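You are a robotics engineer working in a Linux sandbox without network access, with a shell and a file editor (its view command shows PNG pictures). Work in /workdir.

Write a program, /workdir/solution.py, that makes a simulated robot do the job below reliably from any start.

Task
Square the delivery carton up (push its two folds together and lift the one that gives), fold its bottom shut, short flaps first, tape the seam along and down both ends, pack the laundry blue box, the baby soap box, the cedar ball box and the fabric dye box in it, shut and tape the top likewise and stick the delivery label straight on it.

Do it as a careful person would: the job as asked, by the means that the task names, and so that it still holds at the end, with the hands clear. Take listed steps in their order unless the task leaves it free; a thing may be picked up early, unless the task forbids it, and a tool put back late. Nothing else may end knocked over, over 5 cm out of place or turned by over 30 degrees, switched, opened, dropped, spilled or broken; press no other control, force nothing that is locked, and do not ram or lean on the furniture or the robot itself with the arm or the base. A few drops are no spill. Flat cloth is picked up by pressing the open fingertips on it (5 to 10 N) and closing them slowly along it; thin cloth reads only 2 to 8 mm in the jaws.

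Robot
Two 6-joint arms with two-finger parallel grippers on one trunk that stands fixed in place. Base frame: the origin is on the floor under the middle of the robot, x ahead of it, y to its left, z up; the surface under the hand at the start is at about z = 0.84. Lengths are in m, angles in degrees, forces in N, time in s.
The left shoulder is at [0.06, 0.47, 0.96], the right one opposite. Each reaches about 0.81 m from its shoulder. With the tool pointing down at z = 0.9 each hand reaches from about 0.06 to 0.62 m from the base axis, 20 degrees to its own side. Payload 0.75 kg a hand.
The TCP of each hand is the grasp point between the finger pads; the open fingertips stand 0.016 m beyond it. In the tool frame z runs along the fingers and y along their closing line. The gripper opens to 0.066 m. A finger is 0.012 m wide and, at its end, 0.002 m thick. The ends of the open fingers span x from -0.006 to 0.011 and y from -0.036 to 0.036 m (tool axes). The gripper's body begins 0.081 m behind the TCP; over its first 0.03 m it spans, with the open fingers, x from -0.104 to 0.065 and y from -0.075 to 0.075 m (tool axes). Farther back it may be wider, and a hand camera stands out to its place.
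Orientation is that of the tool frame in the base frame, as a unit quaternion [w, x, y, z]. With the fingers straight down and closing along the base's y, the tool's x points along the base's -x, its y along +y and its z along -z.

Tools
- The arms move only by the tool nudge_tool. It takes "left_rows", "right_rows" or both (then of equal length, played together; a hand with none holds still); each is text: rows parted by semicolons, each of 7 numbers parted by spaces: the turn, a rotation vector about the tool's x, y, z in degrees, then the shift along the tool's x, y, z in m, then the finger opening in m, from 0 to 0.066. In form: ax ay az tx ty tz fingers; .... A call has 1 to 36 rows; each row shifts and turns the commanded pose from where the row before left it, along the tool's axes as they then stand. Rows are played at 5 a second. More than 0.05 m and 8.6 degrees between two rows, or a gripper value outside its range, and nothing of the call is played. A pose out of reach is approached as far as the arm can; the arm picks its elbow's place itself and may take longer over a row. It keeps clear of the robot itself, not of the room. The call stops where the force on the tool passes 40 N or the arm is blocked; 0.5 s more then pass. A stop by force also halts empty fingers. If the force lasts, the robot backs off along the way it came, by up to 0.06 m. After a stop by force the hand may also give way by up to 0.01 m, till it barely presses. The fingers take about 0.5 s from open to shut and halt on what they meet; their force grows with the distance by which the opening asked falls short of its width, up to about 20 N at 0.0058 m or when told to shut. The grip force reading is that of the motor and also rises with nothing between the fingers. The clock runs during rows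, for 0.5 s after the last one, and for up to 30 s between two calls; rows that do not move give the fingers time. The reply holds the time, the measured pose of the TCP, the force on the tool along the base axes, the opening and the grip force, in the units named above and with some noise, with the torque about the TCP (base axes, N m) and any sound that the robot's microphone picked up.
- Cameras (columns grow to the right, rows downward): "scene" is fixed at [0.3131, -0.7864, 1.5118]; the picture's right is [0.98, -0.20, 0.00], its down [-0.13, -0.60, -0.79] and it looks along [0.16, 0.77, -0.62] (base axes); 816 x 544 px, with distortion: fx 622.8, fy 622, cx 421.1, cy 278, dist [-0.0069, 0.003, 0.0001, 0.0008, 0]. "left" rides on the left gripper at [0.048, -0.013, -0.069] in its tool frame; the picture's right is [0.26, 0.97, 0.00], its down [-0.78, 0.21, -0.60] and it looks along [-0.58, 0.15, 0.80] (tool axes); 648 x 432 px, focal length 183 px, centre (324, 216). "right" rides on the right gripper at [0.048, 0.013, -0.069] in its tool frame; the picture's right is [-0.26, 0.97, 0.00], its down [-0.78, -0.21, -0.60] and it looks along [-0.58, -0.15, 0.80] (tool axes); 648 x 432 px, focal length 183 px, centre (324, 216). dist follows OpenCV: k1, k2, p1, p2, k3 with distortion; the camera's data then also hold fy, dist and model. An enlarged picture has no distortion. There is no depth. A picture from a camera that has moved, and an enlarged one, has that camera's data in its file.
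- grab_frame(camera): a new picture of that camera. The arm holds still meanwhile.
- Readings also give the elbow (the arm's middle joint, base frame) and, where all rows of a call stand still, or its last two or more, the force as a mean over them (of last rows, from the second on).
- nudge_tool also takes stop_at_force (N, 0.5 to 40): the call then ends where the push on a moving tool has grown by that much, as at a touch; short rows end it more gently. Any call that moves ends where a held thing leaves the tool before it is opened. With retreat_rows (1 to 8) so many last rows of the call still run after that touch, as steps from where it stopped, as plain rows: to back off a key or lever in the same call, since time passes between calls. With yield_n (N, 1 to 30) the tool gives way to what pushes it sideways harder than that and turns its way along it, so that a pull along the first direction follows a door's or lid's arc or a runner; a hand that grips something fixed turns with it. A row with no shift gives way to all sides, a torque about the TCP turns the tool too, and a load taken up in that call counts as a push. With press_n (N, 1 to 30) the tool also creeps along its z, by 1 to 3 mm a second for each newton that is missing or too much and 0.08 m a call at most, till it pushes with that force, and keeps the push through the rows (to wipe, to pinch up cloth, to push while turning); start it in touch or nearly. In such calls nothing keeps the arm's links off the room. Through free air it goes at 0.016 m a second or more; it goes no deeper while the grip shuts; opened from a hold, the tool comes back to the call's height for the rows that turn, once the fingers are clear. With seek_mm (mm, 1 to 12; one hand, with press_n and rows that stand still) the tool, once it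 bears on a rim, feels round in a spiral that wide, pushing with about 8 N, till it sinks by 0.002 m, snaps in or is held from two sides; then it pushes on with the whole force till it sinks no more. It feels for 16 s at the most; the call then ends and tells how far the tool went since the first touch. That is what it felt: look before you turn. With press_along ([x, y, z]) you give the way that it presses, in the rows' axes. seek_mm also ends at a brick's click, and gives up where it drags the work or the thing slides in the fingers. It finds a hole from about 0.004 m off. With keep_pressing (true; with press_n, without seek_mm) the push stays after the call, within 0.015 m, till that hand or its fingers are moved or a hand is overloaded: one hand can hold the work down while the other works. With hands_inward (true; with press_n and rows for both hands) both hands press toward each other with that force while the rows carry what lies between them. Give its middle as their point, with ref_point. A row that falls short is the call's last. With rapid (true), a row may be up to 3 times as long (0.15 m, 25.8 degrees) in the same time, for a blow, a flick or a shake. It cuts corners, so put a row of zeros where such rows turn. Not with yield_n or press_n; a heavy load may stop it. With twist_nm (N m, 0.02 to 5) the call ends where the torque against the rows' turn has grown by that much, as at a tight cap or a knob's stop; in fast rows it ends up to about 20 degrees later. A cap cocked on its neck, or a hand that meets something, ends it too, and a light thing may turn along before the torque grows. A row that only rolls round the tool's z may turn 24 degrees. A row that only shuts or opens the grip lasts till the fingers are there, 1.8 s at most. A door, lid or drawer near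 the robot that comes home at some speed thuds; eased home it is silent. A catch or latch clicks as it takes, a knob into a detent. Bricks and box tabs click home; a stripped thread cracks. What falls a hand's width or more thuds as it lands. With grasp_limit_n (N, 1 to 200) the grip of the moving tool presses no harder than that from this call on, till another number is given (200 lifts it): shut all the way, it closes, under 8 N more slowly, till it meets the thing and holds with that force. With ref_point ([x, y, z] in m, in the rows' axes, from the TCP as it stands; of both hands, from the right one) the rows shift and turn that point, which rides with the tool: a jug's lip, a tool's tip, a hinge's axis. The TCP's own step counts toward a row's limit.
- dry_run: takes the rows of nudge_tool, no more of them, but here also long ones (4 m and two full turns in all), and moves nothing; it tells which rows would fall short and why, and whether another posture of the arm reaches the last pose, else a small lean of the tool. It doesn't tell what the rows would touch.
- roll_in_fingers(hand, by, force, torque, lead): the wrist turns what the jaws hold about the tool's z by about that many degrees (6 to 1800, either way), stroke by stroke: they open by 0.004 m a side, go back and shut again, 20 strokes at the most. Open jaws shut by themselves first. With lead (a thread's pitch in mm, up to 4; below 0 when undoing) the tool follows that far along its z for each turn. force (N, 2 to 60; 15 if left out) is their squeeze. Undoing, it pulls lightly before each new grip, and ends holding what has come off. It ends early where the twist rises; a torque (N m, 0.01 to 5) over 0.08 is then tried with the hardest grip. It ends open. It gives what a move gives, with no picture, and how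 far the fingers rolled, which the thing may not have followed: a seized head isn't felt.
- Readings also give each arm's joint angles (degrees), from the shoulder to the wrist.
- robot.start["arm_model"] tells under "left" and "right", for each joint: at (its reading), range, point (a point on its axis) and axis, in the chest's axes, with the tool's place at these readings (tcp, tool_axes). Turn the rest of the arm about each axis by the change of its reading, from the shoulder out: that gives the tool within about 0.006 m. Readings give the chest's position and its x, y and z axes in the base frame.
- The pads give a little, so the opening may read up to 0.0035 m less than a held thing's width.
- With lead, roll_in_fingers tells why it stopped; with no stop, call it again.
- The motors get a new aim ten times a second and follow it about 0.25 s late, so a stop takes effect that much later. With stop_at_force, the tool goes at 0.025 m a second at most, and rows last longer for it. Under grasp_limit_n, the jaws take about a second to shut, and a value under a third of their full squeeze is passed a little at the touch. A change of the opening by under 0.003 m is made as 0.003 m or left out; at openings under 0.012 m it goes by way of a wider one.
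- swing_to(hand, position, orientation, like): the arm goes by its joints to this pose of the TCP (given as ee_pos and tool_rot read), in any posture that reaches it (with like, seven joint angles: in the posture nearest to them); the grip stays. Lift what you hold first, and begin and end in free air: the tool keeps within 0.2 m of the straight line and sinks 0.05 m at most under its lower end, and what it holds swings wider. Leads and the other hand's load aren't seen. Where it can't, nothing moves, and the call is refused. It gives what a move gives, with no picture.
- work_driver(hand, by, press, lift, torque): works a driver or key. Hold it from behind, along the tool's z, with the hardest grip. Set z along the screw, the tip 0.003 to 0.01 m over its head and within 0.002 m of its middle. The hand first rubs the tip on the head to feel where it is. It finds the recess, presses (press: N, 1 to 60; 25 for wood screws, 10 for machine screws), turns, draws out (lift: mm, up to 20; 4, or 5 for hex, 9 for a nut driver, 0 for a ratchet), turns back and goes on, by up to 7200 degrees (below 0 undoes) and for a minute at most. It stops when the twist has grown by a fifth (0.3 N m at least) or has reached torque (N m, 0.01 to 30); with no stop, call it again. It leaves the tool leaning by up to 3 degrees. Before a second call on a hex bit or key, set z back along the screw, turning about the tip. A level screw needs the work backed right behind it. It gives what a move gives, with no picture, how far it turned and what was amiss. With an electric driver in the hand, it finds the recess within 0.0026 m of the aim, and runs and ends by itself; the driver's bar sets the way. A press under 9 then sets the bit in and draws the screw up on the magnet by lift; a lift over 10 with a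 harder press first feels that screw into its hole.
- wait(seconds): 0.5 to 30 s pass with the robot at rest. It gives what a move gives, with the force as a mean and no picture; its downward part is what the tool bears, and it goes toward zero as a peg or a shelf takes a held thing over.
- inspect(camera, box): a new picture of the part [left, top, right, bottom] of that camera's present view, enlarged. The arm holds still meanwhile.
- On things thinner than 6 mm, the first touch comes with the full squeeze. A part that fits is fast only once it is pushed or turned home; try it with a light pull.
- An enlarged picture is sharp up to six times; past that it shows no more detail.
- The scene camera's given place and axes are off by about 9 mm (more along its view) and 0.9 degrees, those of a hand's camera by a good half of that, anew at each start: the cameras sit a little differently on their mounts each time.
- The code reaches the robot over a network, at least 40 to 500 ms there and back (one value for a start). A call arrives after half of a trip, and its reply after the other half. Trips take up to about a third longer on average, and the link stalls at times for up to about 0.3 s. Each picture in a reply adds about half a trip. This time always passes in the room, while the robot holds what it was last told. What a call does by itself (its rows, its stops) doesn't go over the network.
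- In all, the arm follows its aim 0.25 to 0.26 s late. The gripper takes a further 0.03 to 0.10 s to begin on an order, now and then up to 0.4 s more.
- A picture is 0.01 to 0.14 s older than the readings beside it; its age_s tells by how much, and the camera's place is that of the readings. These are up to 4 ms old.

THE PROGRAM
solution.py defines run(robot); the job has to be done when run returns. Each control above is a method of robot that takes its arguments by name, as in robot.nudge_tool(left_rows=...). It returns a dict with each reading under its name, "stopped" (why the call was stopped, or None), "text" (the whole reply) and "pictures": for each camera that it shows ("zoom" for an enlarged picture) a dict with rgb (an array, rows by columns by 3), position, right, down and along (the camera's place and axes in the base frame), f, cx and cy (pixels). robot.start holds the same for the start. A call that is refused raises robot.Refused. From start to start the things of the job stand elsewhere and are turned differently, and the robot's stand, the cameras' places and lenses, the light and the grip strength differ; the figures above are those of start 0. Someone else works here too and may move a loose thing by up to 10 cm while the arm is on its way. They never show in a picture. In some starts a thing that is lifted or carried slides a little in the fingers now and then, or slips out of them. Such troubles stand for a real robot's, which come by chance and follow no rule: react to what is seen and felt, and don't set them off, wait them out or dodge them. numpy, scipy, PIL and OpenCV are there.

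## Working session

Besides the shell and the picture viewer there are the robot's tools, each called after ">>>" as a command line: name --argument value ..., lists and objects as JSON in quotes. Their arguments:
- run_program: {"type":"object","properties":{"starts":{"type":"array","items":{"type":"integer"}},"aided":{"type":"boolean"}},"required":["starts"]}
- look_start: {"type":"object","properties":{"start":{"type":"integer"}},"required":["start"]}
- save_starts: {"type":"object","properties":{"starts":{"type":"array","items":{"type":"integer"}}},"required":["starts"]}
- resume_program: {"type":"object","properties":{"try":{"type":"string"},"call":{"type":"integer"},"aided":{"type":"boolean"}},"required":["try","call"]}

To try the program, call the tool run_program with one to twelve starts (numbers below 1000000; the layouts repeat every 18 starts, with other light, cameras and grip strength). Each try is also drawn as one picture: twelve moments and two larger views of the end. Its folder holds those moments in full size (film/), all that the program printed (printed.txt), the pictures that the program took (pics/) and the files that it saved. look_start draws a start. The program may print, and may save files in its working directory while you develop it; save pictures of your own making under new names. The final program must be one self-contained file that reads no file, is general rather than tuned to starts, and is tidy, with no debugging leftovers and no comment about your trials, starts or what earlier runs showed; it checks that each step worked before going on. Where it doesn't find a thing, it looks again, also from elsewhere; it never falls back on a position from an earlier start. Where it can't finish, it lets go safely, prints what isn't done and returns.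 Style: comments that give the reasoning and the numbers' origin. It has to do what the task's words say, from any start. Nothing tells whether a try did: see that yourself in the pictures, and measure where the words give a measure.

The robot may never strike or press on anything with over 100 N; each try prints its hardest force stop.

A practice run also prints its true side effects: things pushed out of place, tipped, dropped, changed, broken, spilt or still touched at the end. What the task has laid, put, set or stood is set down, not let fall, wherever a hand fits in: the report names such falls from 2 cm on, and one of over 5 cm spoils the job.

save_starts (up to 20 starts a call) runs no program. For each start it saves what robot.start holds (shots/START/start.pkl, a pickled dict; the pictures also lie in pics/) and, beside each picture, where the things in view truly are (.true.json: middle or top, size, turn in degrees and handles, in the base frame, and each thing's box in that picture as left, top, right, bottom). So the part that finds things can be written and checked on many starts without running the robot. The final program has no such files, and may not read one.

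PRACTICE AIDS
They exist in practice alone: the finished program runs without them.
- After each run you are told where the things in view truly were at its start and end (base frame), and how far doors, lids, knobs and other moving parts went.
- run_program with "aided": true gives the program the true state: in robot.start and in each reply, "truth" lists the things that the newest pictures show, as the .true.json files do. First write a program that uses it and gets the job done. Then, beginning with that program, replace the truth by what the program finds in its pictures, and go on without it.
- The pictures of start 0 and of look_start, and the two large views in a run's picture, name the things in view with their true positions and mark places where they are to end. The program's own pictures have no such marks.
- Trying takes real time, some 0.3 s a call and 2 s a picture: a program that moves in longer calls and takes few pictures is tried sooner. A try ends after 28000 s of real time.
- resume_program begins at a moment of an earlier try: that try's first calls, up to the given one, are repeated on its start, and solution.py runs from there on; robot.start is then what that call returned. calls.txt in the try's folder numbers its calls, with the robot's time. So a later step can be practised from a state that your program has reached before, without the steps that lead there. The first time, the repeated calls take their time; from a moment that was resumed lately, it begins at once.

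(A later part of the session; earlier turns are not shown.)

```bash
cd /workdir; cat src/b_arm.py src/c_things.py src/d_ways.py
```

```text
from a_geom import *
# ---------------------------------------------------------------- the arms

# Link lengths and joint ranges as robot.start["arm_model"] gives them, taken back to all joints at zero.
UPPER_ARM, FOREARM, HAND = vec(0.0595, 0, 0.3), 0.3, 0.2
JOINT_LOW, JOINT_HIGH = vec(-175, -104, 2, -175, -105, -175), vec(175, 70, 178, 175, 126, 175)
LINKS = ((rot_z, 2, 0 * X), (rot_y, 1, 0 * X), (rot_y, 1, UPPER_ARM), (rot_z, 2, 0.2 * Z), (rot_y, 1, 0.1 * Z),
         (rot_z, 2, 0.07 * Z))
# Mass (kg) and its centre for the links after the waist: typical for an arm of this build.
MASSES = ((1, 0.80, vec(0.02, 0, 0.227)), (2, 0.39, 0.105 * Z), (3, 0.27, 0.05 * Z), (4, 0.13, 0.047 * Z),
          (5, 0.60, vec(-0.015, 0, 0.045)))
# A joint rests off its command by SAG per N m of weight, and trails it by STICK plus DRAG per N m
# (degrees, fitted to the readings against the commands).
SAG = vec(0.31, 0.22, 0.12, 0.55, 0.25, 0.3)
STICK = vec(0.16, 0.50, 0.35, 0.22, 0.26, 0.19)
DRAG = vec(0, 0.10, 0.04, 0, 0, 0)
OPEN = 0.066
TIP = 0.016  # the fingertips stand this far beyond the TCP
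# Beyond this distance from shoulder to wrist, the joints' friction alone reads as 40 N and stops the arm.
REACH = 0.555
# A finger, measured in pictures. Per row: the tool's z, half its width, and where its inner and its outer face are.
FINGER = np.array([(TIP, 0.006, 0, 0.002), (0.006, 0.009, 0.001, 0.007), (-0.006, 0.013, 0.002, 0.012),
                   (-0.02, 0.017, 0.004, 0.018), (-0.035, 0.021, 0.005, 0.024), (-0.05, 0.027, 0.007, 0.027),
                   (-0.07, 0.021, 0.007, 0.027)])


def tip(point, R):
    """The tool's pose that puts the fingertips at a point."""
    return Pose(point - R[:, 2] * TIP, R)


def finger_points(opening, steps=1):
    """Points on both fingers, in tool axes."""
    rings = np.array([[(0.002 + sx * wide, sy * (opening / 2 + y), z) for y in (inner, outer) for sx in (-1, 0, 1)
                       for sy in (-1, 1)] for z, wide, inner, outer in FINGER])
    return np.concatenate([np.linspace(a, b, steps + 1)[1:] for a, b in zip(rings, rings[1:])] + [rings[:1]]).reshape(-1, 3)


# The finger rail, the motor, the camera block on its bracket, and the wrist (tool axes, measured in pictures).
HAND_BLOCKS = np.array([span((-0.025, 0.027), (-0.075, 0.075), (-0.097, -0.072)),
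                        span((-0.038, 0.015), (-0.035, 0.035), (-0.13, -0.08)),
                        span((-0.07, -0.035), (-0.02, 0.02), (-0.132, -0.108)),
                        span((-0.107, -0.064), (-0.023, 0.023), (-0.135, -0.09)),
                        span((-0.025, 0.025), (-0.03, 0.03), (-0.2, -0.13))])


def edge_points(blocks, step=0.018):
    points = []
    for B in blocks:
        for a, b in EDGES:
            points += list(np.linspace(B[a], B[b], 2 + int(norm(B[a] - B[b]) / step)))
    return np.unique(np.round(points, 5), axis=0)


def rod(a, b, width):
    along = unit(b - a)
    return block((a + b) / 2, (width, width, norm(b - a)), axes(along, X if abs(along[0]) < 0.9 else Y))


class Arm:
    """One arm. Poses and joint angles here are true ones; `error` is what the motors' readings lack."""

    def __init__(self, name):
        self.name = name
        self.side = 1 if name == 'left' else -1
        self.shoulder = vec(0.06, 0.47 * self.side, 0.96)
        self.signs = vec(-self.side, 1, 1, -self.side, 1, -self.side)  # the left arm's roll joints count backward
        self.error = np.zeros(6)
        self.base = self.drawn = Pose(self.shoulder)  # where the arm truly stands, and where its controller has it
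        self.mount = np.zeros(6)  # the hand camera's shift (mm) and turn (degrees) on its mount
        stalk = span((0.025, 0.064), (-0.013 * self.side - 0.012, -0.013 * self.side + 0.012), (-0.088, -0.064))
        self.blocks = np.concatenate([HAND_BLOCKS, [stalk]])
        self.body = edge_points(self.blocks)
        self.load = None  # (mass, centre in tool axes, opening when it was gripped) of what is carried
        self.grip = OPEN
        self.trail = np.zeros(6)  # per joint, from -1 to 1: the way it last moved
        self.trim = np.zeros(6)  # what the model of sag and friction lacks at the present place
        self.read = self.q = self.pose = self.force = self.opening = self.goal = self.q_goal = self.sent = None

    def has_lost_load(self):
        return bool(self.load) and self.opening < self.load[2] / 2

    def frames(self, q, base=None):
        """Each joint's point, the axes after it and its own axis; and the tool's pose."""
        p, R, joints = (base or self.base).p, (base or self.base).R, []
        for angle, (rot, axis, offset) in zip(q, LINKS):
            p = p + R @ offset
            R = R @ rot(angle)
            joints.append((p, R, R[:, axis]))
        return joints, Pose(p + R[:, 2] * (HAND - 0.07), R)

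    def forward(self, q, base=None):
        return self.frames(q, base)[1]

    def stretch(self, pose):
        """Distance from shoulder to wrist; the arm is straight at 0.606 m."""
        return norm(pose.p - pose.R[:, 2] * HAND - self.shoulder)

    def postures(self, pose, margin=0.0):
        """The joint angles that give this pose, elbow up: none, one or two."""
        pose = self.base.inv() * pose
        w = pose.p - pose.R[:, 2] * HAND
        upper = norm(UPPER_ARM)
        c = (w @ w - upper ** 2 - FOREARM ** 2) / (2 * upper * FOREARM)
        if abs(c) > 1:
            return []
        bend, crank = math.acos(c), math.atan2(UPPER_ARM[0], UPPER_ARM[2])
        lean = math.atan2(math.hypot(w[0], w[1]), w[2]) - math.atan2(FOREARM * math.sin(bend), upper + FOREARM * c)
        arm = np.degrees([math.atan2(w[1], w[0]), lean - crank, bend + crank])
        M = (rot_z(arm[0]) @ rot_y(arm[1] + arm[2])).T @ pose.R
        found = [np.r_[arm, np.degrees([math.atan2(s * M[1, 2], s * M[0, 2]),
                                        math.atan2(s * math.hypot(M[0, 2], M[1, 2]), M[2, 2]),
                                        math.atan2(s * M[2, 1], -s * M[2, 0])])] for s in (1, -1)]
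        return [q for q in found if (q - self.error > JOINT_LOW + margin).all()
                and (q - self.error < JOINT_HIGH - margin).all()]

    def posture(self, pose, like):
        return min(self.postures(pose, 1.0), key=lambda q: np.abs(q - like).sum(), default=None)

    def courses(self, poses, margin=4.0):
        """The ways to go through all these poses without a jump of the joints: each a list of postures."""
        found = []
        for q in self.postures(poses[0], margin):
            way = [q]
            for pose in poses[1:]:
                way += [q for q in self.postures(pose, margin) if np.abs(q - way[-1]).max() < 45][:1]
            if len(way) == len(poses):
                found.append(way)
        return found

    def with_roll(self, pose, q):
        """The posture near q that keeps q's forearm roll, has the fingertips where `pose` has them, and its axes
        as nearly as that allows."""
        def miss(change):
            at = self.forward(q + np.insert(change, 3, 0))
            return np.r_[(at.ahead(TIP).p - pose.ahead(TIP).p) * 3000, turn_of(at.R @ pose.R.T)]

        return q + np.insert(least_squares(miss, np.zeros(5)).x, 3, 0)

    def weight(self, q):
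        """The torque of gravity about each joint."""
        joints, tool = self.frames(q)
        masses = [(link, mass, joints[link][0] + joints[link][1] @ centre) for link, mass, centre in MASSES]
        if self.load:
            masses.append((5, self.load[0], tool(self.load[1])))
        return vec(*[sum(9.81 * mass * (axis[1] * (at[0] - p[0]) - axis[0] * (at[1] - p[1]))
                         for link, mass, at in masses if link >= j) for j, (p, _, axis) in enumerate(joints)])

    def command(self, q):
        """The pose to command so that the arm truly comes to q, against its sag and friction."""
        torque = self.weight(q)
        lead = self.trail * (STICK + DRAG * np.abs(torque)) - SAG * torque + self.trim
        return self.forward(q - self.error + lead, self.drawn)

    def pressing(self, pose, force):
        """The pose to aim for so that the fingertips, kept at `pose` by what they touch, push with `force`."""
        q = self.posture(pose, self.q_goal)
        if q is None:
            return pose
        at = pose.ahead(TIP).p
        return self.forward(q + SAG * vec(*[axis @ np.cross(at - p, force) for p, _, axis in self.frames(q)[0]]))

    def points(self, pose, opening=None, fingers=True):
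        tips = finger_points(self.grip if opening is None else opening)
        return pose(np.concatenate([self.body, tips]) if fingers else self.body)

    def limbs(self, q):
        """Upper arm, forearm and wrist housing as blocks."""
        joints = self.frames(q)[0]
        elbow, wrist, R = joints[2][0], joints[4][0], joints[3][1]
        return np.array([rod(self.shoulder, elbow, 0.07), rod(elbow, wrist, 0.055),
                         block(wrist + R @ vec(0, 0, -0.015), (0.075, 0.085, 0.09), R)])

    def solid(self, q, opening=None):
        """The whole arm as blocks."""
        half = (self.grip if opening is None else opening) / 2
        fingers = [span((0.002 - wide, 0.002 + wide), sorted((s * (half + inner), s * (half + outer))), z)
                   for s in (-1, 1) for wide, inner, outer, z in ((0.011, 0, 0.009, (0, TIP)),
                                                                  (0.019, 0.002, 0.02, (-0.028, 0)),
                                                                  (0.027, 0.004, 0.027, (-0.072, -0.028)))]
        return np.concatenate([self.limbs(q), self.forward(q)(np.concatenate([self.blocks, fingers]))])


class Rig:
    """Both arms, driven in true poses."""

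    def __init__(self, robot):
        self.robot = robot
        self.left, self.right = self.arms = Arm('left'), Arm('right')
        self.reply = None
        self.rips = 0  # how often the tape has been heard coming off its roll
        self.mount = np.zeros(6)  # the scene camera's shift (mm) and turn (degrees)
        self.tints = dict.fromkeys(('scene', 'left', 'right'), (1, 1, 1))
        self.take(robot.start)
        for arm in self.arms:
            arm.grip = arm.opening
            self.adopt(arm)

    def take(self, reply):
        self.reply = reply
        for arm in self.arms:
            if arm.name + '_ee_pos' in reply:
                angles = reply[arm.name + '_joint angles']
                arm.read = vec(*angles[:2], *angles[3:]) * arm.signs
                arm.told = Pose(reply[arm.name + '_ee_pos'], from_quat(reply[arm.name + '_tool_rot']))
                arm.force = vec(*reply.get(arm.name + '_mean force', reply[arm.name + '_contact_force']))
                arm.opening = reply[arm.name + '_opening']
            arm.q = arm.read + arm.error
            arm.pose = arm.forward(arm.q) + (arm.told.p - arm.forward(arm.read, arm.drawn).p)
        return reply

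    def adopt(self, arm):
        """After a stop the command is not known; it is taken to be the one that holds the arm where it is."""
        arm.trail, arm.trim = np.zeros(6), np.zeros(6)
        arm.goal, arm.q_goal, arm.sent = arm.pose, arm.q, arm.command(arm.q)

    def swing(self, arm, q):
        """Go straight by the joints to a posture, through free air."""
        trail, arm.trail, arm.trim = arm.trail, np.clip((q - arm.q) / 2, -1, 1), np.zeros(6)
        sent, angles = arm.command(q), [float(a) for a in (q - arm.error) * arm.signs]
        try:
            reply = self.take(self.robot.swing_to(hand=arm.name, position=[float(c) for c in sent.p],
                                                  orientation=to_quat(sent.R), like=angles[:2] + [0.0] + angles[2:]))
        except self.robot.Refused as refusal:
            # It refuses wide arcs, and ways close by the other arm. Rows cannot pass the straight wrist.
            print('refused', arm.name, arm.q_goal.round(), q.round(), refusal)
            arm.trail, far = trail, np.abs(q - arm.q_goal).max()
            if far < 60 and q[4] * arm.q_goal[4] > 0:
                return self.follow({arm: np.linspace(arm.q_goal, q, 2 + int(far / 5))[1:]})
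            if far < 25:
                raise Stopped(f'the {arm.name} arm cannot swing: {refusal}')
            between = max((arm.q_goal + (q - arm.q_goal) * share for share in (0.4, 0.6)), key=lambda at: abs(at[4]))
            self.swing(arm, between)
            return self.swing(arm, q)
        arm.goal, arm.q_goal, arm.sent = arm.forward(q), q, sent
        short = reply['stopped'] or norm(arm.pose.p - arm.goal.p) > 0.03
        if short:
            self.adopt(arm)
        self.check_loads()
        if short:
            raise Stopped(f'the {arm.name} arm was stopped on its way: {reply["stopped"]}')

    def check_loads(self):
        for arm in self.arms:
            if arm.has_lost_load():
                raise Lost(f'what the {arm.name} hand held has slipped out')

    def rows(self, arm, pose, grip):
        """The rows of nudge_tool that take an arm on to a true pose, or to a posture."""
        q, pose = (arm.posture(pose, arm.q_goal), pose) if isinstance(pose, Pose) else (pose, arm.forward(pose))
        if q is None or (np.abs(q - arm.q_goal).max() > 60 and abs(q[4]) > 22):
            raise Trouble(f'the {arm.name} hand cannot reach {pose.p.round(3)}')
        step = q - arm.q_goal
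        if abs(step[3]) > 20:  # with the wrist nearly straight, the forearm has to roll far; it does so in stages
            first = self.rows(arm, arm.with_roll(pose, arm.q_goal + step * 18 / abs(step[3])), grip)
            return first + self.rows(arm, pose, grip)
        arm.trail = np.clip(arm.trail + step / 0.12, -1, 1)
        arm.trim = arm.trim * math.exp(-np.abs(step).max() / 25)
        sent = arm.command(q)
        local = arm.sent.inv() * sent
        arm.goal, arm.q_goal, arm.sent, arm.grip = pose, q, sent, grip
        spin = turn_of(local.R)
        parts = math.ceil(max(norm(local.p) / 0.048, norm(spin) / 8.3, 1e-6))
        return ['%.4f %.4f %.4f %.6f %.6f %.6f %.4f' % (*spin / parts, *turn(-spin * k / parts) @ local.p / parts, grip)
                for k in range(parts)]

    def move(self, ways, speed=0.12, spin=30.0, hold=0, **options):
        """Move each arm through its list of poses, the arms' legs in step. A number in a list sets the jaws."""
        ways = {arm: way if isinstance(way, list) else [way] for arm, way in ways.items()}
        state = {arm: (arm.goal, arm.grip) for arm in ways}
        paths = {arm: [] for arm in ways}
        for leg in range(max(map(len, ways.values()))):
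            ends, count = {}, 1
            for arm, way in ways.items():
                item = way[min(leg, len(way) - 1)]
                pose, grip = state[arm]
                ends[arm] = (item if isinstance(item, tuple) else (item, grip) if isinstance(item, Pose)
                             else (pose, item))
                step = pose.inv() * ends[arm][0]
                count = max(count, math.ceil(5 * max(norm(step.p) / speed, norm(turn_of(step.R)) / spin) - 1e-6),
                            3 if ends[arm][1] != grip else 1)
            for arm in ways:
                paths[arm] += [(state[arm][0].toward(ends[arm][0], k / count), ends[arm][1])
                               for k in range(1, count + 1)]
            state = ends
        steps = [{arm: paths[arm][k] for arm in ways} for k in range(len(paths[next(iter(ways))]))]
        steps += steps[-1:] * hold
        for _ in range(4):
            done, stop = self.play(steps, options)
            if not stop:
                return
            # A flap that slides off a finger is also told as a held thing leaving; that is no reason to end.
            if 'left the tool' not in stop:
                break
            steps = steps[done:]
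        raise Stopped(f'a move was stopped: {stop}')

    def follow(self, ways, **options):
        """Play postures, one a row: for ways on which a wrist goes straight, where poses would be ambiguous."""
        stop = self.play([{arm: (q, arm.grip) for arm, q in zip(ways, postures)} for postures in zip(*ways.values())],
                         options)[1]
        if stop:
            raise Stopped(f'a move was stopped: {stop}')

    def play(self, steps, options):
        """Send the steps, 36 rows a call. Returns how many were done, and why the rest was not."""
        arms = list(steps[0])
        saved = [dict(vars(arm)) for arm in arms]
        rows, owner = {arm: [] for arm in arms}, []
        try:
            for index, step in enumerate(steps):
                some = {arm: self.rows(arm, *step[arm]) for arm in arms}
                count = max(map(len, some.values()))
                owner += [index] * count
                for arm in arms:
                    rows[arm] += some[arm] + ['0 0 0 0 0 0 %.4f' % arm.grip] * (count - len(some[arm]))
        except Trouble:
            for arm, state in zip(arms, saved):
                vars(arm).update(state)
            raise
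        for first in range(0, len(owner), 36):
            text = {arm.name + '_rows': '; '.join(rows[arm][first:first + 36]) for arm in arms}
            reply = self.take(self.robot.nudge_tool(**text, **options))
            self.rips += len(re.findall(r'\brip\b', reply['text']))
            short = re.search(r'hand out of reach.*', reply['text'])
            stop = reply['stopped'] or short and short[0]
            if stop:
                row = re.search(r'row (\d+)', stop)
                done = owner[min(first + (int(row[1]) - 1 if row else 0), len(owner) - 1)]
                for arm in arms:
                    self.adopt(arm)
                    arm.grip = steps[done][arm][1]
                break
        else:
            done, stop = len(steps), None
        self.check_loads()
        return done, stop

    def settle(self, *arms, within=0.0012, tries=3):
        """In free air: take out what the readings still lack of the goal."""
        for _ in range(tries):
            off = [arm for arm in arms if norm(arm.goal.p - arm.pose.p) > within]
            if not off:
                return
            for arm in off:
                lack = arm.q_goal - arm.q
                lack = np.where(np.abs(lack) > 0.07, np.clip(lack, -2, 2), 0)
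                onward = lack * arm.trail > 0.5 * np.abs(lack)
                arm.trim = arm.trim + np.where(onward, lack, 0)
                arm.trail = np.where(lack != 0, np.sign(lack), arm.trail)
            self.move({arm: arm.goal for arm in off})
from b_arm import *
# ---------------------------------------------------------------- the things

TABLE = 0.84
CARD = 0.0035
LONG, WIDE, FLAP = 0.22, 0.15, 0.076  # the carton inside, and the length of its flaps
HINGE = (0.0505, 0.0467)  # the long and the short flaps' creases, from the middle of the walls
END, SIDE, LID = LONG / 2 + CARD, WIDE / 2 + CARD, HINGE[0] + CARD / 2  # half the shut carton's outside
BOTTOM, TOP = 0, 1
FAR, RIGHT, NEAR, LEFT = range(4)  # the walls, as the carton stands before the robot


class Carton:
    """Four walls and eight flaps. Its axes: x along the seam, z from bottom to top, from the middle of the walls.

    Walls count round from the one that starts on the table. `shear` is 2 degrees flat and 90 square;
    a flap is at 0 in line with its wall and at 90 shut."""

    name, colours, holder = 'carton', ['card', 'tape'], None

    def __init__(self, pose, shear=2.0, flaps=None):
        self.pose, self.shear = pose, shear
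        self.flaps = np.zeros((2, 4)) if flaps is None else np.array(flaps, float)

    def walls(self):
        """Per wall: the middle of its card, its direction, its outward normal and its length."""
        side = vec(-cosd(self.shear), sind(self.shear), 0) * WIDE
        corners = [LONG / 2 * X - side / 2, -LONG / 2 * X - side / 2, -LONG / 2 * X + side / 2, LONG / 2 * X + side / 2]
        for a, b in zip(corners, corners[1:] + corners[:1]):
            along = unit(b - a)
            out = vec(-along[1], along[0], 0)
            yield (a + b) / 2 + out * CARD / 2, along, out, norm(b - a)

    def blocks(self):
        """Per wall three blocks: the wall, its bottom flap and its top flap."""
        parts = []
        for i, (middle, along, out, length) in enumerate(self.walls()):
            parts.append(block(middle, (length, CARD, 2 * HINGE[i % 2]), np.column_stack([along, out, Z])))
            for end, up in ((BOTTOM, -Z), (TOP, Z)):
                c, s = cosd(self.flaps[end, i]), sind(self.flaps[end, i])
                parts.append(block(middle + up * HINGE[i % 2] + (up * c - out * s) * FLAP / 2,
                                   (length - 2 * CARD, CARD, FLAP),
                                   np.column_stack([along, out * c + up * s, up * c - out * s])))
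        return self.pose(np.array(parts))

    def flap(self, wall, angle):
        """The axes of an upper flap at that angle: along its crease, out to its edge, out of its outer face."""
        middle, along, out, _ = list(self.walls())[wall]
        c, s = cosd(angle), sind(angle)
        return self.pose * Pose(middle + Z * HINGE[wall % 2], np.column_stack([along, Z * c - out * s, out * c + Z * s]))

    def copy(self):
        return Carton(self.pose, self.shear, self.flaps)

    def touch(self, wall, angle, along, radius, R, opening, face=1):
        """The tool's pose with the fingers just touching an upper flap, on its outer (1) or inner (-1) face."""
        flap = self.flap(wall, angle)
        pose = tip(flap((along, radius, 0)), R)
        points = (flap.inv() * pose)(finger_points(opening, 5))
        over = (np.abs(points[:, 0]) < (LONG, WIDE)[wall % 2] / 2 - CARD) & (np.abs(points[:, 1] - FLAP / 2) < FLAP / 2)
        return pose + flap.R[:, 2] * face * (CARD / 2 - (points[over, 2] * face).min())

    @property
    def lies(self):
        return abs(self.pose.R[2, 2]) < 0.5

    @property
    def seam(self):
        return heading(self.pose.R[:, 0])


LYING = np.column_stack([Y, Z, X])  # the lying carton's axes in those of its place


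def lying(place, shear):
    """The carton lying on its long wall. `place` is the middle of that wall's underside; its x points to the top."""
    return Carton(place * Pose((0, -cosd(shear) * WIDE / 2, CARD + sind(shear) * WIDE / 2), LYING), shear)


def place_of(carton):
    return carton.pose * lying(Pose(), carton.shear).pose.inv()


# The tape gun's axes: x from the handle to the nose, y toward the roll, from the middle of its outline.
ROLLER, ROLLER_RADIUS = vec(0.141, -0.0495, 0), 0.0125
ROLL, ROLL_RADIUS = vec(0.035, 0.0085, 0), 0.054
HANDLE = vec(-0.072, -0.0165, 0)  # where it is held
GUN_BLOCKS = np.array([span((-0.153, -0.02), (-0.028, -0.005), (-0.015, 0.015)),
                       span((-0.019, 0.089), (-0.046, 0.063), (-0.03, 0.03)),
                       span((0.089, 0.154), (-0.062, -0.01), (-0.03, 0.03))])
# What shows red or orange of it: the handle, and the roll as a prism of 20 sides.
GUN_SHAPE = np.array([span((-0.153, -0.029), (-0.0275, -0.0055), (-0.015, 0.015))]
                     + [block(ROLL, (1.99 * ROLL_RADIUS, 0.315 * ROLL_RADIUS, 0.048), rot_z(a)) for a in range(0, 180, 18)])
BOARD = 0.011  # the boards' thickness
LABEL = vec(0.114, 0.076, 0.0004)
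FEEDER = vec(0.118, 0.12, 0.075)
GOODS = (('laundry blue box', 'blue', (0.07, 0.042, 0.036)), ('baby soap box', 'pink', (0.08, 0.046, 0.034)),
         ('cedar ball box', 'green', (0.074, 0.044, 0.038)), ('fabric dye box', 'purple', (0.066, 0.04, 0.032)))


class Thing:
    """A rigid thing: a cuboid of that size with x along its length, unless its parts are given."""

    def __init__(self, name, colours, size, parts=None, shape=None):
        self.name, self.colours, self.size = name, colours, vec(*size)
        self.parts = block((0, 0, 0), size)[None] if parts is None else parts
        self.shape = self.parts if shape is None else shape  # the parts that have its colours
        self.pose = self.holder = self.in_hand = self.pinch = None

    def blocks(self):
        return (self.holder.pose * self.in_hand if self.holder else self.pose)(self.parts)
from c_things import *
# ---------------------------------------------------------------- ways through the room


def gap_to(arm, q, blocks, held=()):
    """How near the arm, and the points it holds (tool axes), come to any of the blocks."""
    joints, tool = arm.frames(q)
    elbow, wrist = joints[2][0], joints[4][0]
    near = blocks[distances(np.array([tool.p, wrist, (elbow + wrist) / 2]), blocks).min(1) < (0.35 if len(held) else 0.2)]
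    if not len(near):
        return 0.06
    hand = arm.points(tool) if not len(held) else np.concatenate([arm.points(tool), tool(held)])
    # The forearm and the wrist count as a chain of balls.
    chain = np.concatenate([np.linspace(elbow, wrist, 9), np.linspace(wrist, tool.ahead(-0.13).p, 3)])
    radius = np.r_[[0.05], [0.035] * 5, [0.05] * 4, 0.04, 0.035]
    return min(distances(hand, near).min(), (distances(chain, near) - radius).min(), 0.06)


def find_way(arm, start, end, blocks, held, clear):
    """Joint postures from start to end, such that the straight joint moves between them are free."""
    ends = [(q, arm.forward(q), min(clear, gap_to(arm, q, blocks, held) - 0.003)) for q in (start, end)]
    farthest = max([REACH] + [arm.stretch(pose) + 0.002 for _, pose, _ in ends])
    reach = vec(0.6, 0.6, 0.45, 0.2, 0.22, 0.11) * math.pi / 180  # how far a degree of each joint moves the hand

    def free(a, b):
        count = 2 + int(np.abs(a - b) @ reach / 0.02)
        for k in sorted(range(1, count), key=lambda k: -(k & -k)):
            q = a + (b - a) * k / count
            need = min([clear] + [gap + 0.15 * (np.abs(q - at) @ reach) for at, _, gap in ends])
            if gap_to(arm, q, blocks, held) < need:
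                return False
        # swing_to refuses a way that strays 0.2 m from the straight line or sinks 0.05 m under its ends.
        p, r = arm.forward(a).p, arm.forward(b).p
        between = [(k, arm.forward(a + (b - a) * k).p) for k in (0.25, 0.5, 0.75)]
        return all(norm(m - p - (r - p) * k) < 0.17 and m[2] > min(p[2], r[2]) - 0.035 for k, m in between)

    if free(start, end):
        return [end]
    # Postures drawn back and up from each end, then ever more scattered ones, are tried as stations.
    random = np.random.default_rng(round(clear * 1000))
    trees = [[(start, [])], [(end, [])]]
    for attempt in range(400):
        side = attempt % 2
        root, path = trees[side][random.integers(len(trees[side])) if attempt > 12 else 0]
        pose = arm.forward(root)
        if attempt < 12:
            back, up = ((0.06, 0.06), (0, 0.1), (0.1, 0), (0.1, 0.15), (0, 0.22), (0.2, 0.2))[attempt // 2]
            q = arm.posture(pose.ahead(-back) + up * Z, root)
        else:
            q = arm.posture(pose + random.normal(0, 0.07, 3) + 0.05 * Z, root)
            if q is not None and attempt % 4 > 1:
                q = q + (trees[1 - side][0][0] - q) * vec(1, 0, 0, 1, 1, 1) * random.random(6)
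        if (q is None or len(path) > 2 or arm.stretch(arm.forward(q)) > farthest
                or gap_to(arm, q, blocks, held) < clear or not free(root, q)):
            continue
        trees[side].append((q, path + [q]))
        for other, rest in sorted(trees[1 - side], key=lambda node: len(node[1]))[:8]:
            if free(q, other):
                first, second = (path + [q], rest) if side == 0 else (rest, path + [q])
                return first + second[::-1] + [end]
    return None


def travel(rig, arm, pose, blocks, like=None, held=()):
    """Bring the hand to a pose in free air, round the blocks and the other arm."""
    other = rig.arms[arm is rig.left]
    blocks = np.concatenate([blocks, other.solid(other.q)])
    postures = arm.postures(pose, 2.0)
    if like is not None:
        postures = sorted(postures, key=lambda q: np.abs(q - like).sum())[:1]
    for clear, end in itertools.product((0.025, 0.015, 0.008), sorted(postures, key=lambda q: np.abs(q - arm.q).sum())):
        way = find_way(arm, arm.q, end, blocks, held, clear)
        if way:
            for q in way:
                rig.swing(arm, q)
            return
    raise Trouble(f'the {arm.name} hand has no free way to {pose.p.round(3)}')
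```

```bash
cd /workdir; cat src/h_look.py src/n_tape.py
```

```text
from f_calibrate import *
# ---------------------------------------------------------------- looking

PLATFORM = span((-0.3, 0.2), (-0.7, 0.7), (0.7, 0.833))  # what the arms stand on
WORK_AREA = vec(0.47, -0.1, TABLE)  # the middle of what both hands reach; the search for the carton starts here
CAMERA = vec(0.048, 0, -0.069)  # where a hand's camera rides, but for 13 mm to the side
IN_JAWS = vec(8, 1.5, 8, 1.5, 8, 1.5)  # how a held thing may sit off, in tool axes: the jaws fix it along their line
LYING_STILL = vec(15, 15, 0.5, 0.1, 0.1, 8)  # how far a thing on the table may be from its guess: mm and degrees


class Looking:
    def blocks(self, without=None):
        """Everything that stands in the room, as far as it is known."""
        return np.concatenate([self.room, self.things(without)])

    def things(self, without=None, carried=False):
        known = [thing for thing in (self.carton, self.gun, self.label, self.feeder, *self.boards, *self.boxes)
                 if thing and thing.pose and thing is not without and (carried or not thing.holder)]
        return np.concatenate([np.zeros((0, 8, 3))] + [thing.blocks() for thing in known])

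    def travel(self, arm, pose, grip=None, like=None):
        if grip is not None and grip != arm.grip:
            self.rig.move({arm: float(grip)})
        for tries_left in (2, 1, 0):
            try:
                return travel(self.rig, arm, pose, self.blocks(), like, self.held[arm.name])
            except Stopped:
                if not tries_left:
                    raise

    def rest(self, arm):
        """Fold the arm up at its own side, out of the other one's way and of the scene camera's view."""
        q = vec(15 * arm.side, -25, 110, 0, 70, 0)
        self.travel(arm, arm.forward(q), None if arm.load else OPEN, q)

    def shot(self, camera):
        return View(self.rig.take(self.robot.grab_frame(camera=camera))['pictures'][camera], self.rig, camera)

    def watch(self, arm, point, distance, swerve=0, dip=45):
        """Take a picture of a point from about that far, from the arm's own side or `swerve` degrees round."""
        other = self.rig.arms[arm is self.left]
        blocks = np.concatenate([self.blocks(), other.solid(other.q)])
        toward = heading(point - arm.shoulder) + swerve
        for more, steeper, round_ in itertools.product((0, 0.05, 0.1, 0.18), (0, -12, 12, -24), (0, -20, 20)):
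            # The free part of the picture is centred 14 degrees off the fingers' direction.
            eye = Pose(point, aim(toward + round_, dip + steeper)).ahead(-distance - more)
            pose = eye * Pose(R=rot_y(14)) * Pose(-CAMERA)
            q = arm.posture(pose, vec(0, 0, 90, 0, 0, 0))
            if (q is not None and arm.stretch(pose) < REACH and abs(q[4]) > 10
                    and gap_to(arm, q, blocks, self.held[arm.name]) > 0.035):
                if norm(pose.p - arm.pose.p) > 0.015 or np.abs(q - arm.q).max() > 6 or arm.grip < OPEN:
                    self.travel(arm, pose, None if arm.load else OPEN, q)
                break
        return self.shot(arm.name)

    def find_flat_carton(self):
        """Find the flat carton, and calibrate the arms and the cameras on it."""
        rig = self.rig
        for swerve in (0, 25, -25):
            views = [self.watch(arm, WORK_AREA, 0.42, swerve * arm.side, 50) for arm in rig.arms] + [self.shot('scene')]
            start = vec(WORK_AREA[0], WORK_AREA[1] + WIDE / 2, 0)
            found = sweep_for(views, flat_blocks(start), ['tan'], 0.24, range(-24, 25, 8), step=0.012)[0] * on_table(start)
            place = vec(*found.p[:2], heading(found.R[:, 0]))
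            self.carton = lying(found, 2)
            views = []
            for arm, other in (rig.arms, rig.arms[::-1]):
                self.rest(other)
                if arm is self.left:
                    self.rest(arm)
                    views.append(self.shot('scene'))
                for q in calibration_postures(arm, self.carton.pose.p, self.blocks()):
                    self.travel(arm, arm.forward(q), like=q)
                    views.append(self.shot(arm.name))
            place, agreement = calibrate(rig, views, place)
            rig.take({})
            for arm in rig.arms:
                arm.q_goal, arm.goal = arm.q, arm.pose
            self.carton = lying(on_table(place), 2)
            print('calibrated', place, np.round(agreement, 2))
            if min(np.sort(agreement[1:10])[2], np.sort(agreement[10:])[2]) > 0.75:
                return views
        raise Trouble('the flat carton was not found')

    def fit_thing(self, thing, views, guess, spread=LYING_STILL, frame=Pose(), **options):
        """The pose near a guess, both in the axes of `frame`, that agrees best with the views, and how well it does."""
        def pose(values):
            return nudged(values, guess.p) * guess

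        values, _, agreement = fit(views, lambda values: (frame * pose(values))(thing.shape), np.zeros(6), spread,
                                   thing.colours, self.things(thing, True), step=min(0.008, thing.size[1] / 10), **options)
        return pose(values), agreement

    def support(self, point):
        """The height of the table, or of the board, under a point."""
        over = [board for board in self.boards if board.pose
                and (np.abs(board.pose.inv()(point)[:2]) < board.size[:2] / 2).all()]
        return TABLE + BOARD * bool(over)

    def search(self, thing, views, guess, reach, turns, enough=0.6):
        """Look for a thing on the table up to `reach` from a guess. Notes where it is, and tells how well it agrees, or 0."""
        pose, agreement = self.fit_thing(thing, views, guess)
        if agreement < enough + 0.2:
            for motion in sweep_for(views, guess(thing.shape), thing.colours, reach, turns, self.things(thing, True),
                                    min(0.008, thing.size[1] / 8))[:5]:
                pose, agreement = max((pose, agreement), self.fit_thing(thing, views, motion * guess), key=lambda pair: pair[1])
                if agreement > enough + 0.25:
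                    break
        self.seen(thing, views, pose, agreement)
        if agreement > enough:
            thing.pose = pose
        return agreement * (agreement > enough)

    def survey(self):
        """Find everything on the table."""
        views = self.find_flat_carton()
        flat = self.carton.blocks()
        (near, right, _), (far, left, _) = flat.min((0, 1)), flat.max((0, 1))
        over_table = [view for view in views if view.pose.p[0] > near]
        (self.table_edge, self.table_slant), _, agreement = fit(
            over_table, lambda values: Pose((values[0], 0, TABLE), rot_z(values[1]))(span((0, 1), (-1.5, 1.5), (-0.001, 0))[None]),
            vec(near - 0.04, 0), vec(0.05, 1), ['white'], flat, (70, 25, 8, 4), step=0.02)
        print('edge', self.table_edge, agreement)
        corners = (self.table_edge, right - 0.35), (far + 0.1, left + 0.35)
        for swerve in (0, 30, -30):
            roll = spot(views, ['tape'], *corners, TABLE + 0.05, 0.1)
            goods = np.mean([spot(views, box.colours, *corners, TABLE + 0.035, 0.04) for box in self.boxes], 0)
            close = [self.watch(self.right, roll - 0.07 * X, 0.3, swerve + more, dip) for more, dip in ((0, 75), (45, 60))]
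            self.rest(self.right)
            close += [self.watch(self.left, goods + 0.02 * X, 0.3, swerve + more, dip) for more, dip in ((30, 55), (-15, 70))]
            views += close
            found = [self.gun.pose or self.search(self.gun, close[:2], Pose(vec(*(roll - ROLL)[:2], TABLE + BOARD + 0.029)), 0.04, range(-40, 41, 10))]
            for box in self.boxes:
                guess = Pose(spot(close[2:], box.colours, *corners, TABLE + BOARD + box.size[2] / 2, 0.04))
                found.append(box.pose or self.search(box, close[2:] + views[:1], guess, 0.02, range(0, 180, 15)))
            guess = Pose(spot(views, ['dark'], goods[:2] - (0, 0.15), goods[:2] + (0.3, 0.15), TABLE + BOARD + FEEDER[2] / 2, 0.1))
            found.append(self.feeder.pose or self.search(self.feeder, close[2:] + views[:1], guess, 0.05, range(-20, 21, 10), 0.35))
            top = (self.feeder.pose or guess) * Pose((-0.025, 0, FEEDER[2] / 2))
            found.append(self.label.pose or self.search(self.label, close[2:] + views[:1], top, 0.04, range(-10, 11, 5), 0.5))
            for board, middle, pair in zip(self.boards, (roll - ROLL, goods + 0.09 * X), (close[:2], close[2:])):
                found.append(board.pose or self.search(board, pair + views[:1], Pose(vec(*middle[:2], TABLE + BOARD)), 0.06, range(-20, 21, 5), 0.4))
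            if all(found):
                break
        else:
            raise Trouble('not all the things of the job were found')
        # The instruction sheet leans away behind the carton; the hands keep out of that wedge.
        self.room = np.array([PLATFORM, on_table((self.table_edge, 0, self.table_slant))(span((0, 0.8), (-0.9, 0.9), (-0.14, 0))),
                              Pose((far + 0.09, (left + right) / 2, TABLE), rot_y(30))(span((0, 0.2), (-0.25, 0.2), (0, 0.35)))])
        self.gun_home = self.gun.pose

    def see(self, thing, arm, distance=0.24, dip=65):
        """Find a thing that lies on the table anew; someone may have moved it by 0.1 m. Looks from three sides."""
        views = []
        for swerve in (0, 35, -35):
            views.append(self.watch(arm, thing.pose(thing.shape).mean((0, 1)), distance + abs(swerve) / 400, swerve, dip))
            if self.search(thing, views, thing.pose, 0.12 if swerve else 0.02, range(-45, 46, 15)):
                return
        raise Trouble(f'the {thing.name} was not found')

    def stays(self, thing, arm, within=0.004):
        """From where the hand is now, just before it takes a thing: is that still where it was seen?"""
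        before = thing.pose
        return self.search(thing, [self.shot(arm.name)], before, 0.01, (0,), 0.5) and np.abs(
            thing.pose(thing.shape) - before(thing.shape)).max() < within

    def see_held(self, thing, *cameras):
        """Measure how a thing sits in the jaws. It may have slid down between them, or swung about their line."""
        views, hand = [self.shot(camera) for camera in cameras], thing.holder.pose
        down = unit((hand.R.T @ -Z) * (1, 0, 1))
        pose, agreement = thing.in_hand, 0
        for slide, swing in itertools.product((0, 0.015, 0.03), (0, 18, -18, 36, -36)):
            guess = (thing.in_hand + down * slide).turned(swing * Y, thing.pinch)
            found, score = self.fit_thing(thing, views, guess, IN_JAWS, hand)
            if score > agreement + 0.05:
                pose, agreement = found, score
            if agreement > 0.7:
                break
        self.seen(thing, views, hand * pose, agreement)
        if agreement > 0.5:
            thing.in_hand = pose
            self.held[thing.holder.name] = pose(edge_points(thing.parts, 0.03))
        return agreement > 0.5

    def fit_carton(self, views, guess, spread=LYING_STILL):
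        taped = guess.flaps[BOTTOM].max() > 45
        place = place_of(guess) if guess.lies else guess.pose

        def model(values):
            pose = nudged(values[:6], place.p) * place
            return lying(pose, values[6]) if guess.lies else Carton(pose, values[6], [guess.flaps[BOTTOM], values[7:]])

        prior = np.r_[np.zeros(6), guess.shear, guess.flaps[TOP]]
        spread = np.r_[spread, 0.3 if taped or guess.shear < 5 else 8, [10] * 4]
        values, _, agreement = fit(views, lambda values: model(values).blocks(), prior, spread, guess.colours,
                                   self.things(self.carton, True), (20, 10, 5, 3))
        return model(values), agreement

    def find_carton(self, views, guesses, enough):
        """The carton that agrees best with the views, from guesses of which the likeliest comes first.

        If none agrees well enough where it is guessed, each is also tried up to 0.12 m and 30 degrees from there."""
        carton, agreement = guesses[0], 0
        for moved in (False, True):
            for guess in guesses if agreement < enough else ():
                motions = sweep_for(views, guess.blocks(), guess.colours, 0.12, range(-30, 31, 10))[:2] if moved else [Pose()]
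                for motion in motions:
                    found, score = self.fit_carton(views, Carton(motion * guess.pose, guess.shear, guess.flaps))
                    if score > agreement + 0.04:
                        carton, agreement = found, score
        self.seen_carton(views, carton, agreement)
        return carton, agreement

    def see_carton(self, *others):
        """Draw both hands back, and find the carton's place and its folds from them. `others` is how else it may be."""
        views = []
        for swerve in (0, 25, -25):
            middle = self.carton.blocks().mean((0, 1))
            views += [self.watch(arm, middle, 0.36, swerve, 45) for arm in self.rig.arms if not arm.load]
            views += [] if swerve else [self.shot('scene')]
            carton, agreement = self.find_carton(views, [self.carton, *others], 0.72)
            if agreement > 0.6:
                self.carton = carton
                return
        raise Trouble('the carton was not found as it should be')

    def carton_stays(self):
        """From where the hands are now, just before they touch the carton: is it still where it was seen?"""
        carton, agreement = self.find_carton([self.shot(camera) for camera in ('left', 'right', 'scene')], [self.carton], 0.55)
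        if agreement > 0.55 and np.abs(carton.blocks()[::3] - self.carton.blocks()[::3]).max() > 0.007:
            self.carton = carton
            raise Trouble('the carton has been moved')

    def carry(self, arm, thing, mass, pinch=TIP):
        """Note that the hand now holds the thing, at that z of the tool."""
        thing.holder, thing.in_hand, thing.pinch = arm, arm.pose.inv() * thing.pose, pinch * Z
        arm.load = (mass, thing.in_hand.p, arm.opening)
        self.held[arm.name] = thing.in_hand(edge_points(thing.parts, 0.03))

    def let_go(self, thing):
        arm = thing.holder
        thing.pose, thing.holder = arm.pose * thing.in_hand, None
        arm.load, self.held[arm.name] = None, ()

    def set_down(self, thing, place, opening, like=None):
        """Lay a held thing on the table, as it has been seen to sit in the jaws."""
        rig, arm = self.rig, thing.holder
        low = place * thing.in_hand.inv()
        self.travel(arm, low + 0.09 * Z, like=like)
        rig.move({arm: low + 0.025 * Z}, speed=0.08)
        rig.settle(arm)
        rig.move({arm: low}, speed=0.03)
        self.let_go(thing)
        thing.pose = place
        rig.move({arm: [opening, low + 0.11 * Z]}, speed=0.08)

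    def seen_carton(self, views, carton, agreement):
        pass

    def seen(self, thing, views, pose, agreement):
        pass
from m_close import *
< truncated lines 261-286 >
...handle of the lying gun, its TCP that far below the handle's axis."""
        return Pose(gun((along, HANDLE[1], -depth)), aim(heading(gun.R[:, 0]), 90))

    def reach_for_gun(self, along, depth, above, opening):
        """Bring the right hand over the lying gun's handle, and see from there that it has not been moved."""
        for _ in range(4):
            self.travel(self.right, self.over_handle(self.gun.pose, along, depth) + above * Z, opening, vec(0, 0, 90, 0, 90, 0))
            if self.stays(self.gun, self.right, 0.006):
                return self.over_handle(self.gun.pose, along, depth)
            self.see(self.gun, self.right, 0.3, 75)
        raise Trouble('the tape gun does not stay where it was seen')

    def slide_gun(self, goal):
        """Take the lying gun's handle between the fingertips and slide it over its board."""
        rig, right = self.rig, self.right
        start, end = self.reach_for_gun(-0.052, 0.004, 0.08, OPEN), self.over_handle(goal, -0.052, 0.004)
        rig.move({right: start + 0.035 * Z}, speed=0.08)
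        rig.settle(right)
        rig.move({right: start}, speed=0.06)
        rig.settle(right)
        rig.move({right: 0.0}, hold=2)
        rig.move({right: end}, speed=0.06)
        rig.move({right: [0.05, end + 0.07 * Z]})
        self.gun.pose = goal
        self.see(self.gun, right, 0.3, 75)

    def overhanging(self, y):
        """The gun at that y, lying with the place where it is held 27 mm out over the table's edge."""
        point = vec(self.table_edge - y * sind(self.table_slant) - 0.027 - HANDLE[0], y, 0)
        return Pose(point + Z * (self.support(point + ROLL) + self.gun.size[2] / 2))

    def take_gun(self):
        """Between the fingertips the gun would swing down. So its handle is drawn out over the table's edge and
        taken at the fingers' roots, where it lies against the hand."""
        rig, right, gun = self.rig, self.right, self.gun
        self.see(gun, right, 0.3, 75)
        for _ in range(3):
            goal = self.overhanging(gun.pose.p[1])
            if abs(gun.pose(HANDLE)[0] - goal(HANDLE)[0]) < 0.008 and abs(heading(gun.pose.R[:, 0])) < 12:
                break
            self.slide_gun(goal)
        deep = self.reach_for_gun(HANDLE[0], GUN_DEPTH, 0.125, OPEN)
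        rig.move({right: (deep + 0.03 * Z, 0.05)}, speed=0.08)
        rig.settle(right)
        rig.move({right: deep}, speed=0.04)
        rig.settle(right, tries=1)
        rig.move({right: 0.0}, hold=3)
        if not 0.007 < right.opening < 0.017:
            raise Trouble("the gun's handle is not between the fingers' roots")
        self.carry(right, gun, 0.2, -GUN_DEPTH)
        rig.move({right: deep + 0.12 * Z}, speed=0.06)
        self.show_gun()
        self.check_gun()

    def show_gun(self):
        """The gun can slide and swing in the plane of the jaws, which the left camera sees from the side."""
        self.travel(self.right, Pose(self.carton.pose.p * (0, 1, 0) + (0.27, -0.13, 1.1), aim(0, 90)))
        self.watch(self.left, (self.right.pose * self.gun.in_hand).p, 0.26, -15, 10)
        self.see_held(self.gun, 'left', 'scene')

    def find_gun(self):
        """Look for the gun under the place where it left the hand."""
        gun = self.gun
        gun.pose = Pose(vec(*gun.pose.p[:2], self.support(gun.pose(ROLL)) + gun.size[2] / 2), rot_z(heading(gun.pose.R[:, 0])))
        self.see(gun, self.right, 0.3, 75)

    def check_gun(self):
        """The fingers toe in, so the jaws are forced open as the handle slides toward their tips."""
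        if self.right.opening > self.right.load[2] + 0.002 or abs(self.gun.in_hand.R[2, 0]) > sind(9):
            raise Trouble('the gun has slid in the jaws')

    def gun_has_shifted(self):
        """Over the carton the cameras see the gun to about 5 mm only, so just a larger change is believed."""
        before = self.gun.in_hand
        self.see_held(self.gun, 'left', 'scene')
        if norm(self.gun.in_hand(ROLLER) - before(ROLLER)) < 0.009:
            self.gun.in_hand = before
        return self.gun.in_hand is not before

    def lay_gun(self, y):
        self.set_down(self.gun, self.overhanging(y), 0.05, vec(0, 0, 90, 0, 90, 0))

    def put_gun_back(self):
        if abs(self.gun.pose.p[1] - self.gun_home.p[1]) > 0.06:  # it cannot be slid up onto its board
            self.take_gun()
            self.lay_gun(self.gun_home.p[1])
        self.slide_gun(self.gun_home)

    def is_gun_back(self):
        return np.abs(self.gun.blocks() - self.gun_home(self.gun.parts)).max() < 0.025

    def hold_lid(self, along):
        """The left fingers come down astride the seam and hold both long flaps shut."""
        carton, rig, left = self.carton, self.rig, self.left

        def at(angle, dip):
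            point = carton.flap(NEAR, angle)((along, 0.056, CARD / 2))
            _, half, z = carton.pose.inv()(point)
            pose = tip(carton.pose((along, 0, z + 0.004)), aim(carton.seam - 180, dip))
            return left.pressing(pose, -Z * np.interp(angle, (52, 90), (0, 19))), min(OPEN, max(2 * half - 0.004, 0.03))

        dip = next((dip for dip in range(50, 30, -4) if left.stretch(at(45, dip)[0] + 0.025 * Z) < REACH), 30)
        self.travel(left, at(45, dip)[0] + 0.025 * Z, OPEN)
        self.carton_stays()
        rig.settle(left)
        rig.move({left: [at(angle, dip) for angle in sweep(50, 90)]}, speed=0.06, hold=1)
        if carton.pose.inv()(left.pose.ahead(TIP).p)[2] > LID + 0.014:
            raise Trouble('the long flaps do not shut')

    def roller(self, x, z, facing, lean, force):
        """The right tool's pose with the roller pressing on the carton at (x, z) of its seam's plane.

        `facing` is the surface's direction: -90 the right wall, 0 the lid, 90 the left wall. The gun twists about
        the grip by 8 degrees per N m, wrist and pads together, and the arm gives by 1 mm for 0.8 N."""
        carton = self.carton
        normal = carton.pose.R @ vec(sind(facing), 0, cosd(facing))
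        gun = gun_at(carton.pose((x, 0, z)) + normal * ROLLER_RADIUS, carton.seam, lean)
        pose = twisted(gun, normal * force, -8) * self.gun.in_hand.inv() - normal * force / 800
        # Over the lid the wrist is bent backward. Where it would be nearly straight, its last joint would run into
        # its stop, so there the gun is skewed by a few degrees.
        skewed = [pose.turned(-skew * Z, gun(ROLLER)) for skew in (range(15) if facing == 0 else ())]
        return next((at for at in skewed if any(q[4] < 0 and q[3] > 20 and q[5] < 155 for q in self.right.postures(at))), pose)

    def over_the_top(self, start, end):
        """Postures from one call of `roller` to another, across the place where the wrist is straight.

        Keeping the gun upright there would spin the forearm into its stop. So the forearm and the wrist go evenly
        from the one value to the other, and the gun may lean sideways meanwhile; its roller stays where it should be."""
        right, ahead = self.right, self.carton.pose.R[:, 0]
        first, last = (next((q for q in right.postures(self.roller(*station)) if q[4] * side > 0), None)
                       for station, side in ((start, 1), (end, -1)))
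        if first is None or last is None:
            raise Trouble('the gun cannot be brought round the first edge')
        point, postures = self.gun.in_hand(ROLLER), []
        for share in np.linspace(0, 1, 14):
            wanted, q = self.roller(*(vec(*start) + share * (vec(*end) - start))), first + share * (last - first)

            def miss(change):
                pose = right.forward(q + np.insert(change, 3, (0, 0)))
                spin = turn_of(pose.R @ wanted.R.T)
                clear = unit(Z - ahead) * 0.025 * math.radians(norm(spin))  # a roller that leans dips one rim
                return [*(pose(point) - wanted(point) - clear) * 1000, spin @ np.cross(Z, ahead)]

            postures.append(q + np.insert(least_squares(miss, np.zeros(4)).x, 3, (0, 0)))
        return postures

    def roll(self, *stations, speed=0.05, tries=4):
        """Move the roller through stations, steering it by the joints' readings.

        The force readings are all friction. How hard the roller presses shows in how far the soft arm is held
        back; at the first station it goes deeper till that is right, and it keeps correcting from there."""
        right, carton = self.right, self.carton
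        for index, station in enumerate(stations):
            x, z, facing, _, force = station
            normal = carton.pose.R @ vec(sind(facing), 0, cosd(facing))
            for _ in range(tries if index == 0 else 1):
                self.rig.move({right: self.roller(*station) + self.steer}, speed=speed)
                is_at, sent_to = ((pose * self.gun.in_hand)(ROLLER) for pose in (right.pose, right.goal))
                miss = (carton.pose((x, 0, z)) + normal * ROLLER_RADIUS
                        - twisted(right.pose * self.gun.in_hand, normal * force, 3)(ROLLER))
                if force:
                    sunk = miss @ normal
                    lever = np.cross(is_at - right.pose.p, normal) @ right.pose.R[:, 2]
                    lacking = force * (1 / 800 + math.radians(4.9) * lever ** 2) - (is_at - sent_to) @ normal
                    # Under the left hand's push the carton may tip, which takes its end walls up to 15 mm farther.
                    miss = miss - normal * (sunk + (lacking if sunk < (0.018 if facing else 0.008) else 0))
                self.steer = np.clip(self.steer + 0.7 * miss, -0.02, 0.02)
                if norm(miss) < 0.003:
                    break

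    def roll_wall(self, stations):
        """The tape rips off its roll for about every 20 mm that sticks. If that is not heard, the roller goes over
        the wall again, and a little harder."""
        before = self.rig.rips
        for more in (0, 1.5):
            for index, (*station, force) in enumerate(stations):
                self.roll((*station, force + more), speed=0.035, tries=2 if index else 6)
            if self.rig.rips > before + 1:
                break

    def tape(self, aside):
        """One strip up the right wall, along the seam and down the left wall; then the gun is laid down at y = aside."""
        self.take_gun()
        self.hold_lid(0.072)
        self.tape_first_wall()
        self.tape_lid()
        self.tape_last_wall()
        self.strips += 1
        self.lay_gun(aside)

    def is_taped(self):
        if self.carton.flaps[TOP, [FAR, NEAR]].min() < 84:
            return False
        if min(self.see_tape()) < 0.9:
            if self.strips < 1:
                return False
            print('! Even after three strips, the tape does not show everywhere.')
        self.strips = 0
        return True

    def tape_first_wall(self):
        rig, right = self.rig, self.right
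        self.steer = np.zeros(3)
        self.travel(right, self.roller(-END - 0.05, LID + 0.01, -90, -48, 0), like=vec(0, 0, 90, 90, 60, 110))
        self.check_gun()
        self.gun_has_shifted()
        self.roll((-END - 0.01, TAIL, -90, -55, 0))
        self.roll_wall([(-END, z, -90, -55, 6.5) for z in (TAIL, LID - 0.03, LID - 0.011)])
        start, end = (-END - 0.002, LID, -70, -35, 0), (-END + 0.006, LID + 0.005, 0, 30, 0)
        rig.move({right: self.roller(*start)}, speed=0.06)
        rig.follow({right: self.over_the_top(start, end)})
        self.steer = np.zeros(3)
        self.roll(end)

    def tape_lid(self):
        carton, rig, left = self.carton, self.rig, self.left
        self.roll(*[(x, LID, 0, lean, 5) for x, lean in ((-END + 0.008, 30), (-0.07, 21), (-0.03, 12))], tries=2)
        # The tape holds the flaps now. The left hand makes way and holds the carton beside the tape,
        # because the tape's pull would tip it over.
        beside = self.beside_seam()
        rig.move({left: [left.pose + carton.pose.R @ vec(0.02, 0, 0.012), (beside + 0.02 * Z, 0.0)]}, speed=0.08)
        rig.settle(left)
        rig.move({left: [beside, left.pressing(beside, -14 * Z)]}, speed=0.05)
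        self.roll(*[(x, LID, 0, lean, 5) for x, lean in ((0.015, 18), (0.06, 24), (END - 0.013, 30))], tries=1)
        self.steer = np.zeros(3)
        carton.flaps[TOP] = 90

    def beside_seam(self):
        return tip(self.carton.pose((0.09, -0.064, LID + 0.005)), aim(self.carton.seam - 222, 21))

    def tape_last_wall(self):
        """Pressed end on, the gun tends to swing aside between the jaws till its roll lies against the hand.
        If it has done so, the wall is taped again with the gun as it then sits."""
        carton, rig, left, right = self.carton, self.rig, self.left, self.right
        self.roll((END, LID + 0.005, 15, 50, 0), (END + 0.004, LID + 0.003, 55, 75, 0), tries=1)
        for _ in range(3):
            # Set on any higher, the roller would climb back onto the edge.
            self.roll((END + 0.006, LID - 0.02, 90, 85, 0))
            self.roll_wall([(END, z, 90, 85, 5.5) for z in (LID - 0.022, LID - 0.013, LID - 0.032, TAIL)])
            self.roll((END + 0.008, TAIL, 90, 85, 0), tries=1)
            if not self.gun_has_shifted():
                break
        # The blade cuts the tape once the gun is about 0.1 m from where it last stuck.
        off = self.roller(END, TAIL, 90, 85, 0)
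        rig.move({right: [off + carton.pose.R @ vec(0.025, 0.025, 0.02), off + carton.pose.R @ vec(0.025, 0.07, 0.135)]}, speed=0.08)
        beside = self.beside_seam()
        rig.move({left: [beside + 0.015 * Z, beside + carton.pose.R @ vec(0.05, -0.01, 0.04)]})

    def see_tape(self):
        """The shares of the right wall's tail, the seam and the left wall's tail that show browner than the card beside."""
        carton, shares = self.carton, []
        views = [self.shot(arm.name) for arm in self.rig.arms] + [self.shot('scene')]
        views.append(self.watch(self.right, carton.pose((-END, 0, LID - 0.03)), 0.24, 55, 30))
        self.log('tape', views, carton, carton, None)
        for side in (-1, 0, 1):
            spots = ([(side * END, LID - drop) for drop in np.arange(0.008, 0.055, 0.002)] if side
                     else [(x, LID) for x in np.arange(0.008 - END, END - 0.007, 0.004)])
            points = carton.pose([[(x, y * sign, z) for y in (0.008, 0.012, 0.016, 0.036, 0.044, 0.052) for sign in (-1, 1)] for x, z in spots])
            normal = carton.pose.R @ (side * X if side else Z)
            view = max(views, key=lambda view: unit(view.pose.p - points[0, 0]) @ normal * view.sees(points.reshape(-1, 3)).mean())
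            tint = np.log(view.sample(view.pixels(points)) + 4) @ vec(1, -0.5, -0.5)
            contrast = np.median(tint[:, :6], 1) - np.median(tint[:, 6:], 1)
            print('tape', side, view.camera, '%.1f' % (unit(view.pose.p - points[0, 0]) @ normal), np.round(contrast * 100)[::1 if side else 4].astype(int))
            shares.append((contrast > 0.08).mean())
        return shares
```

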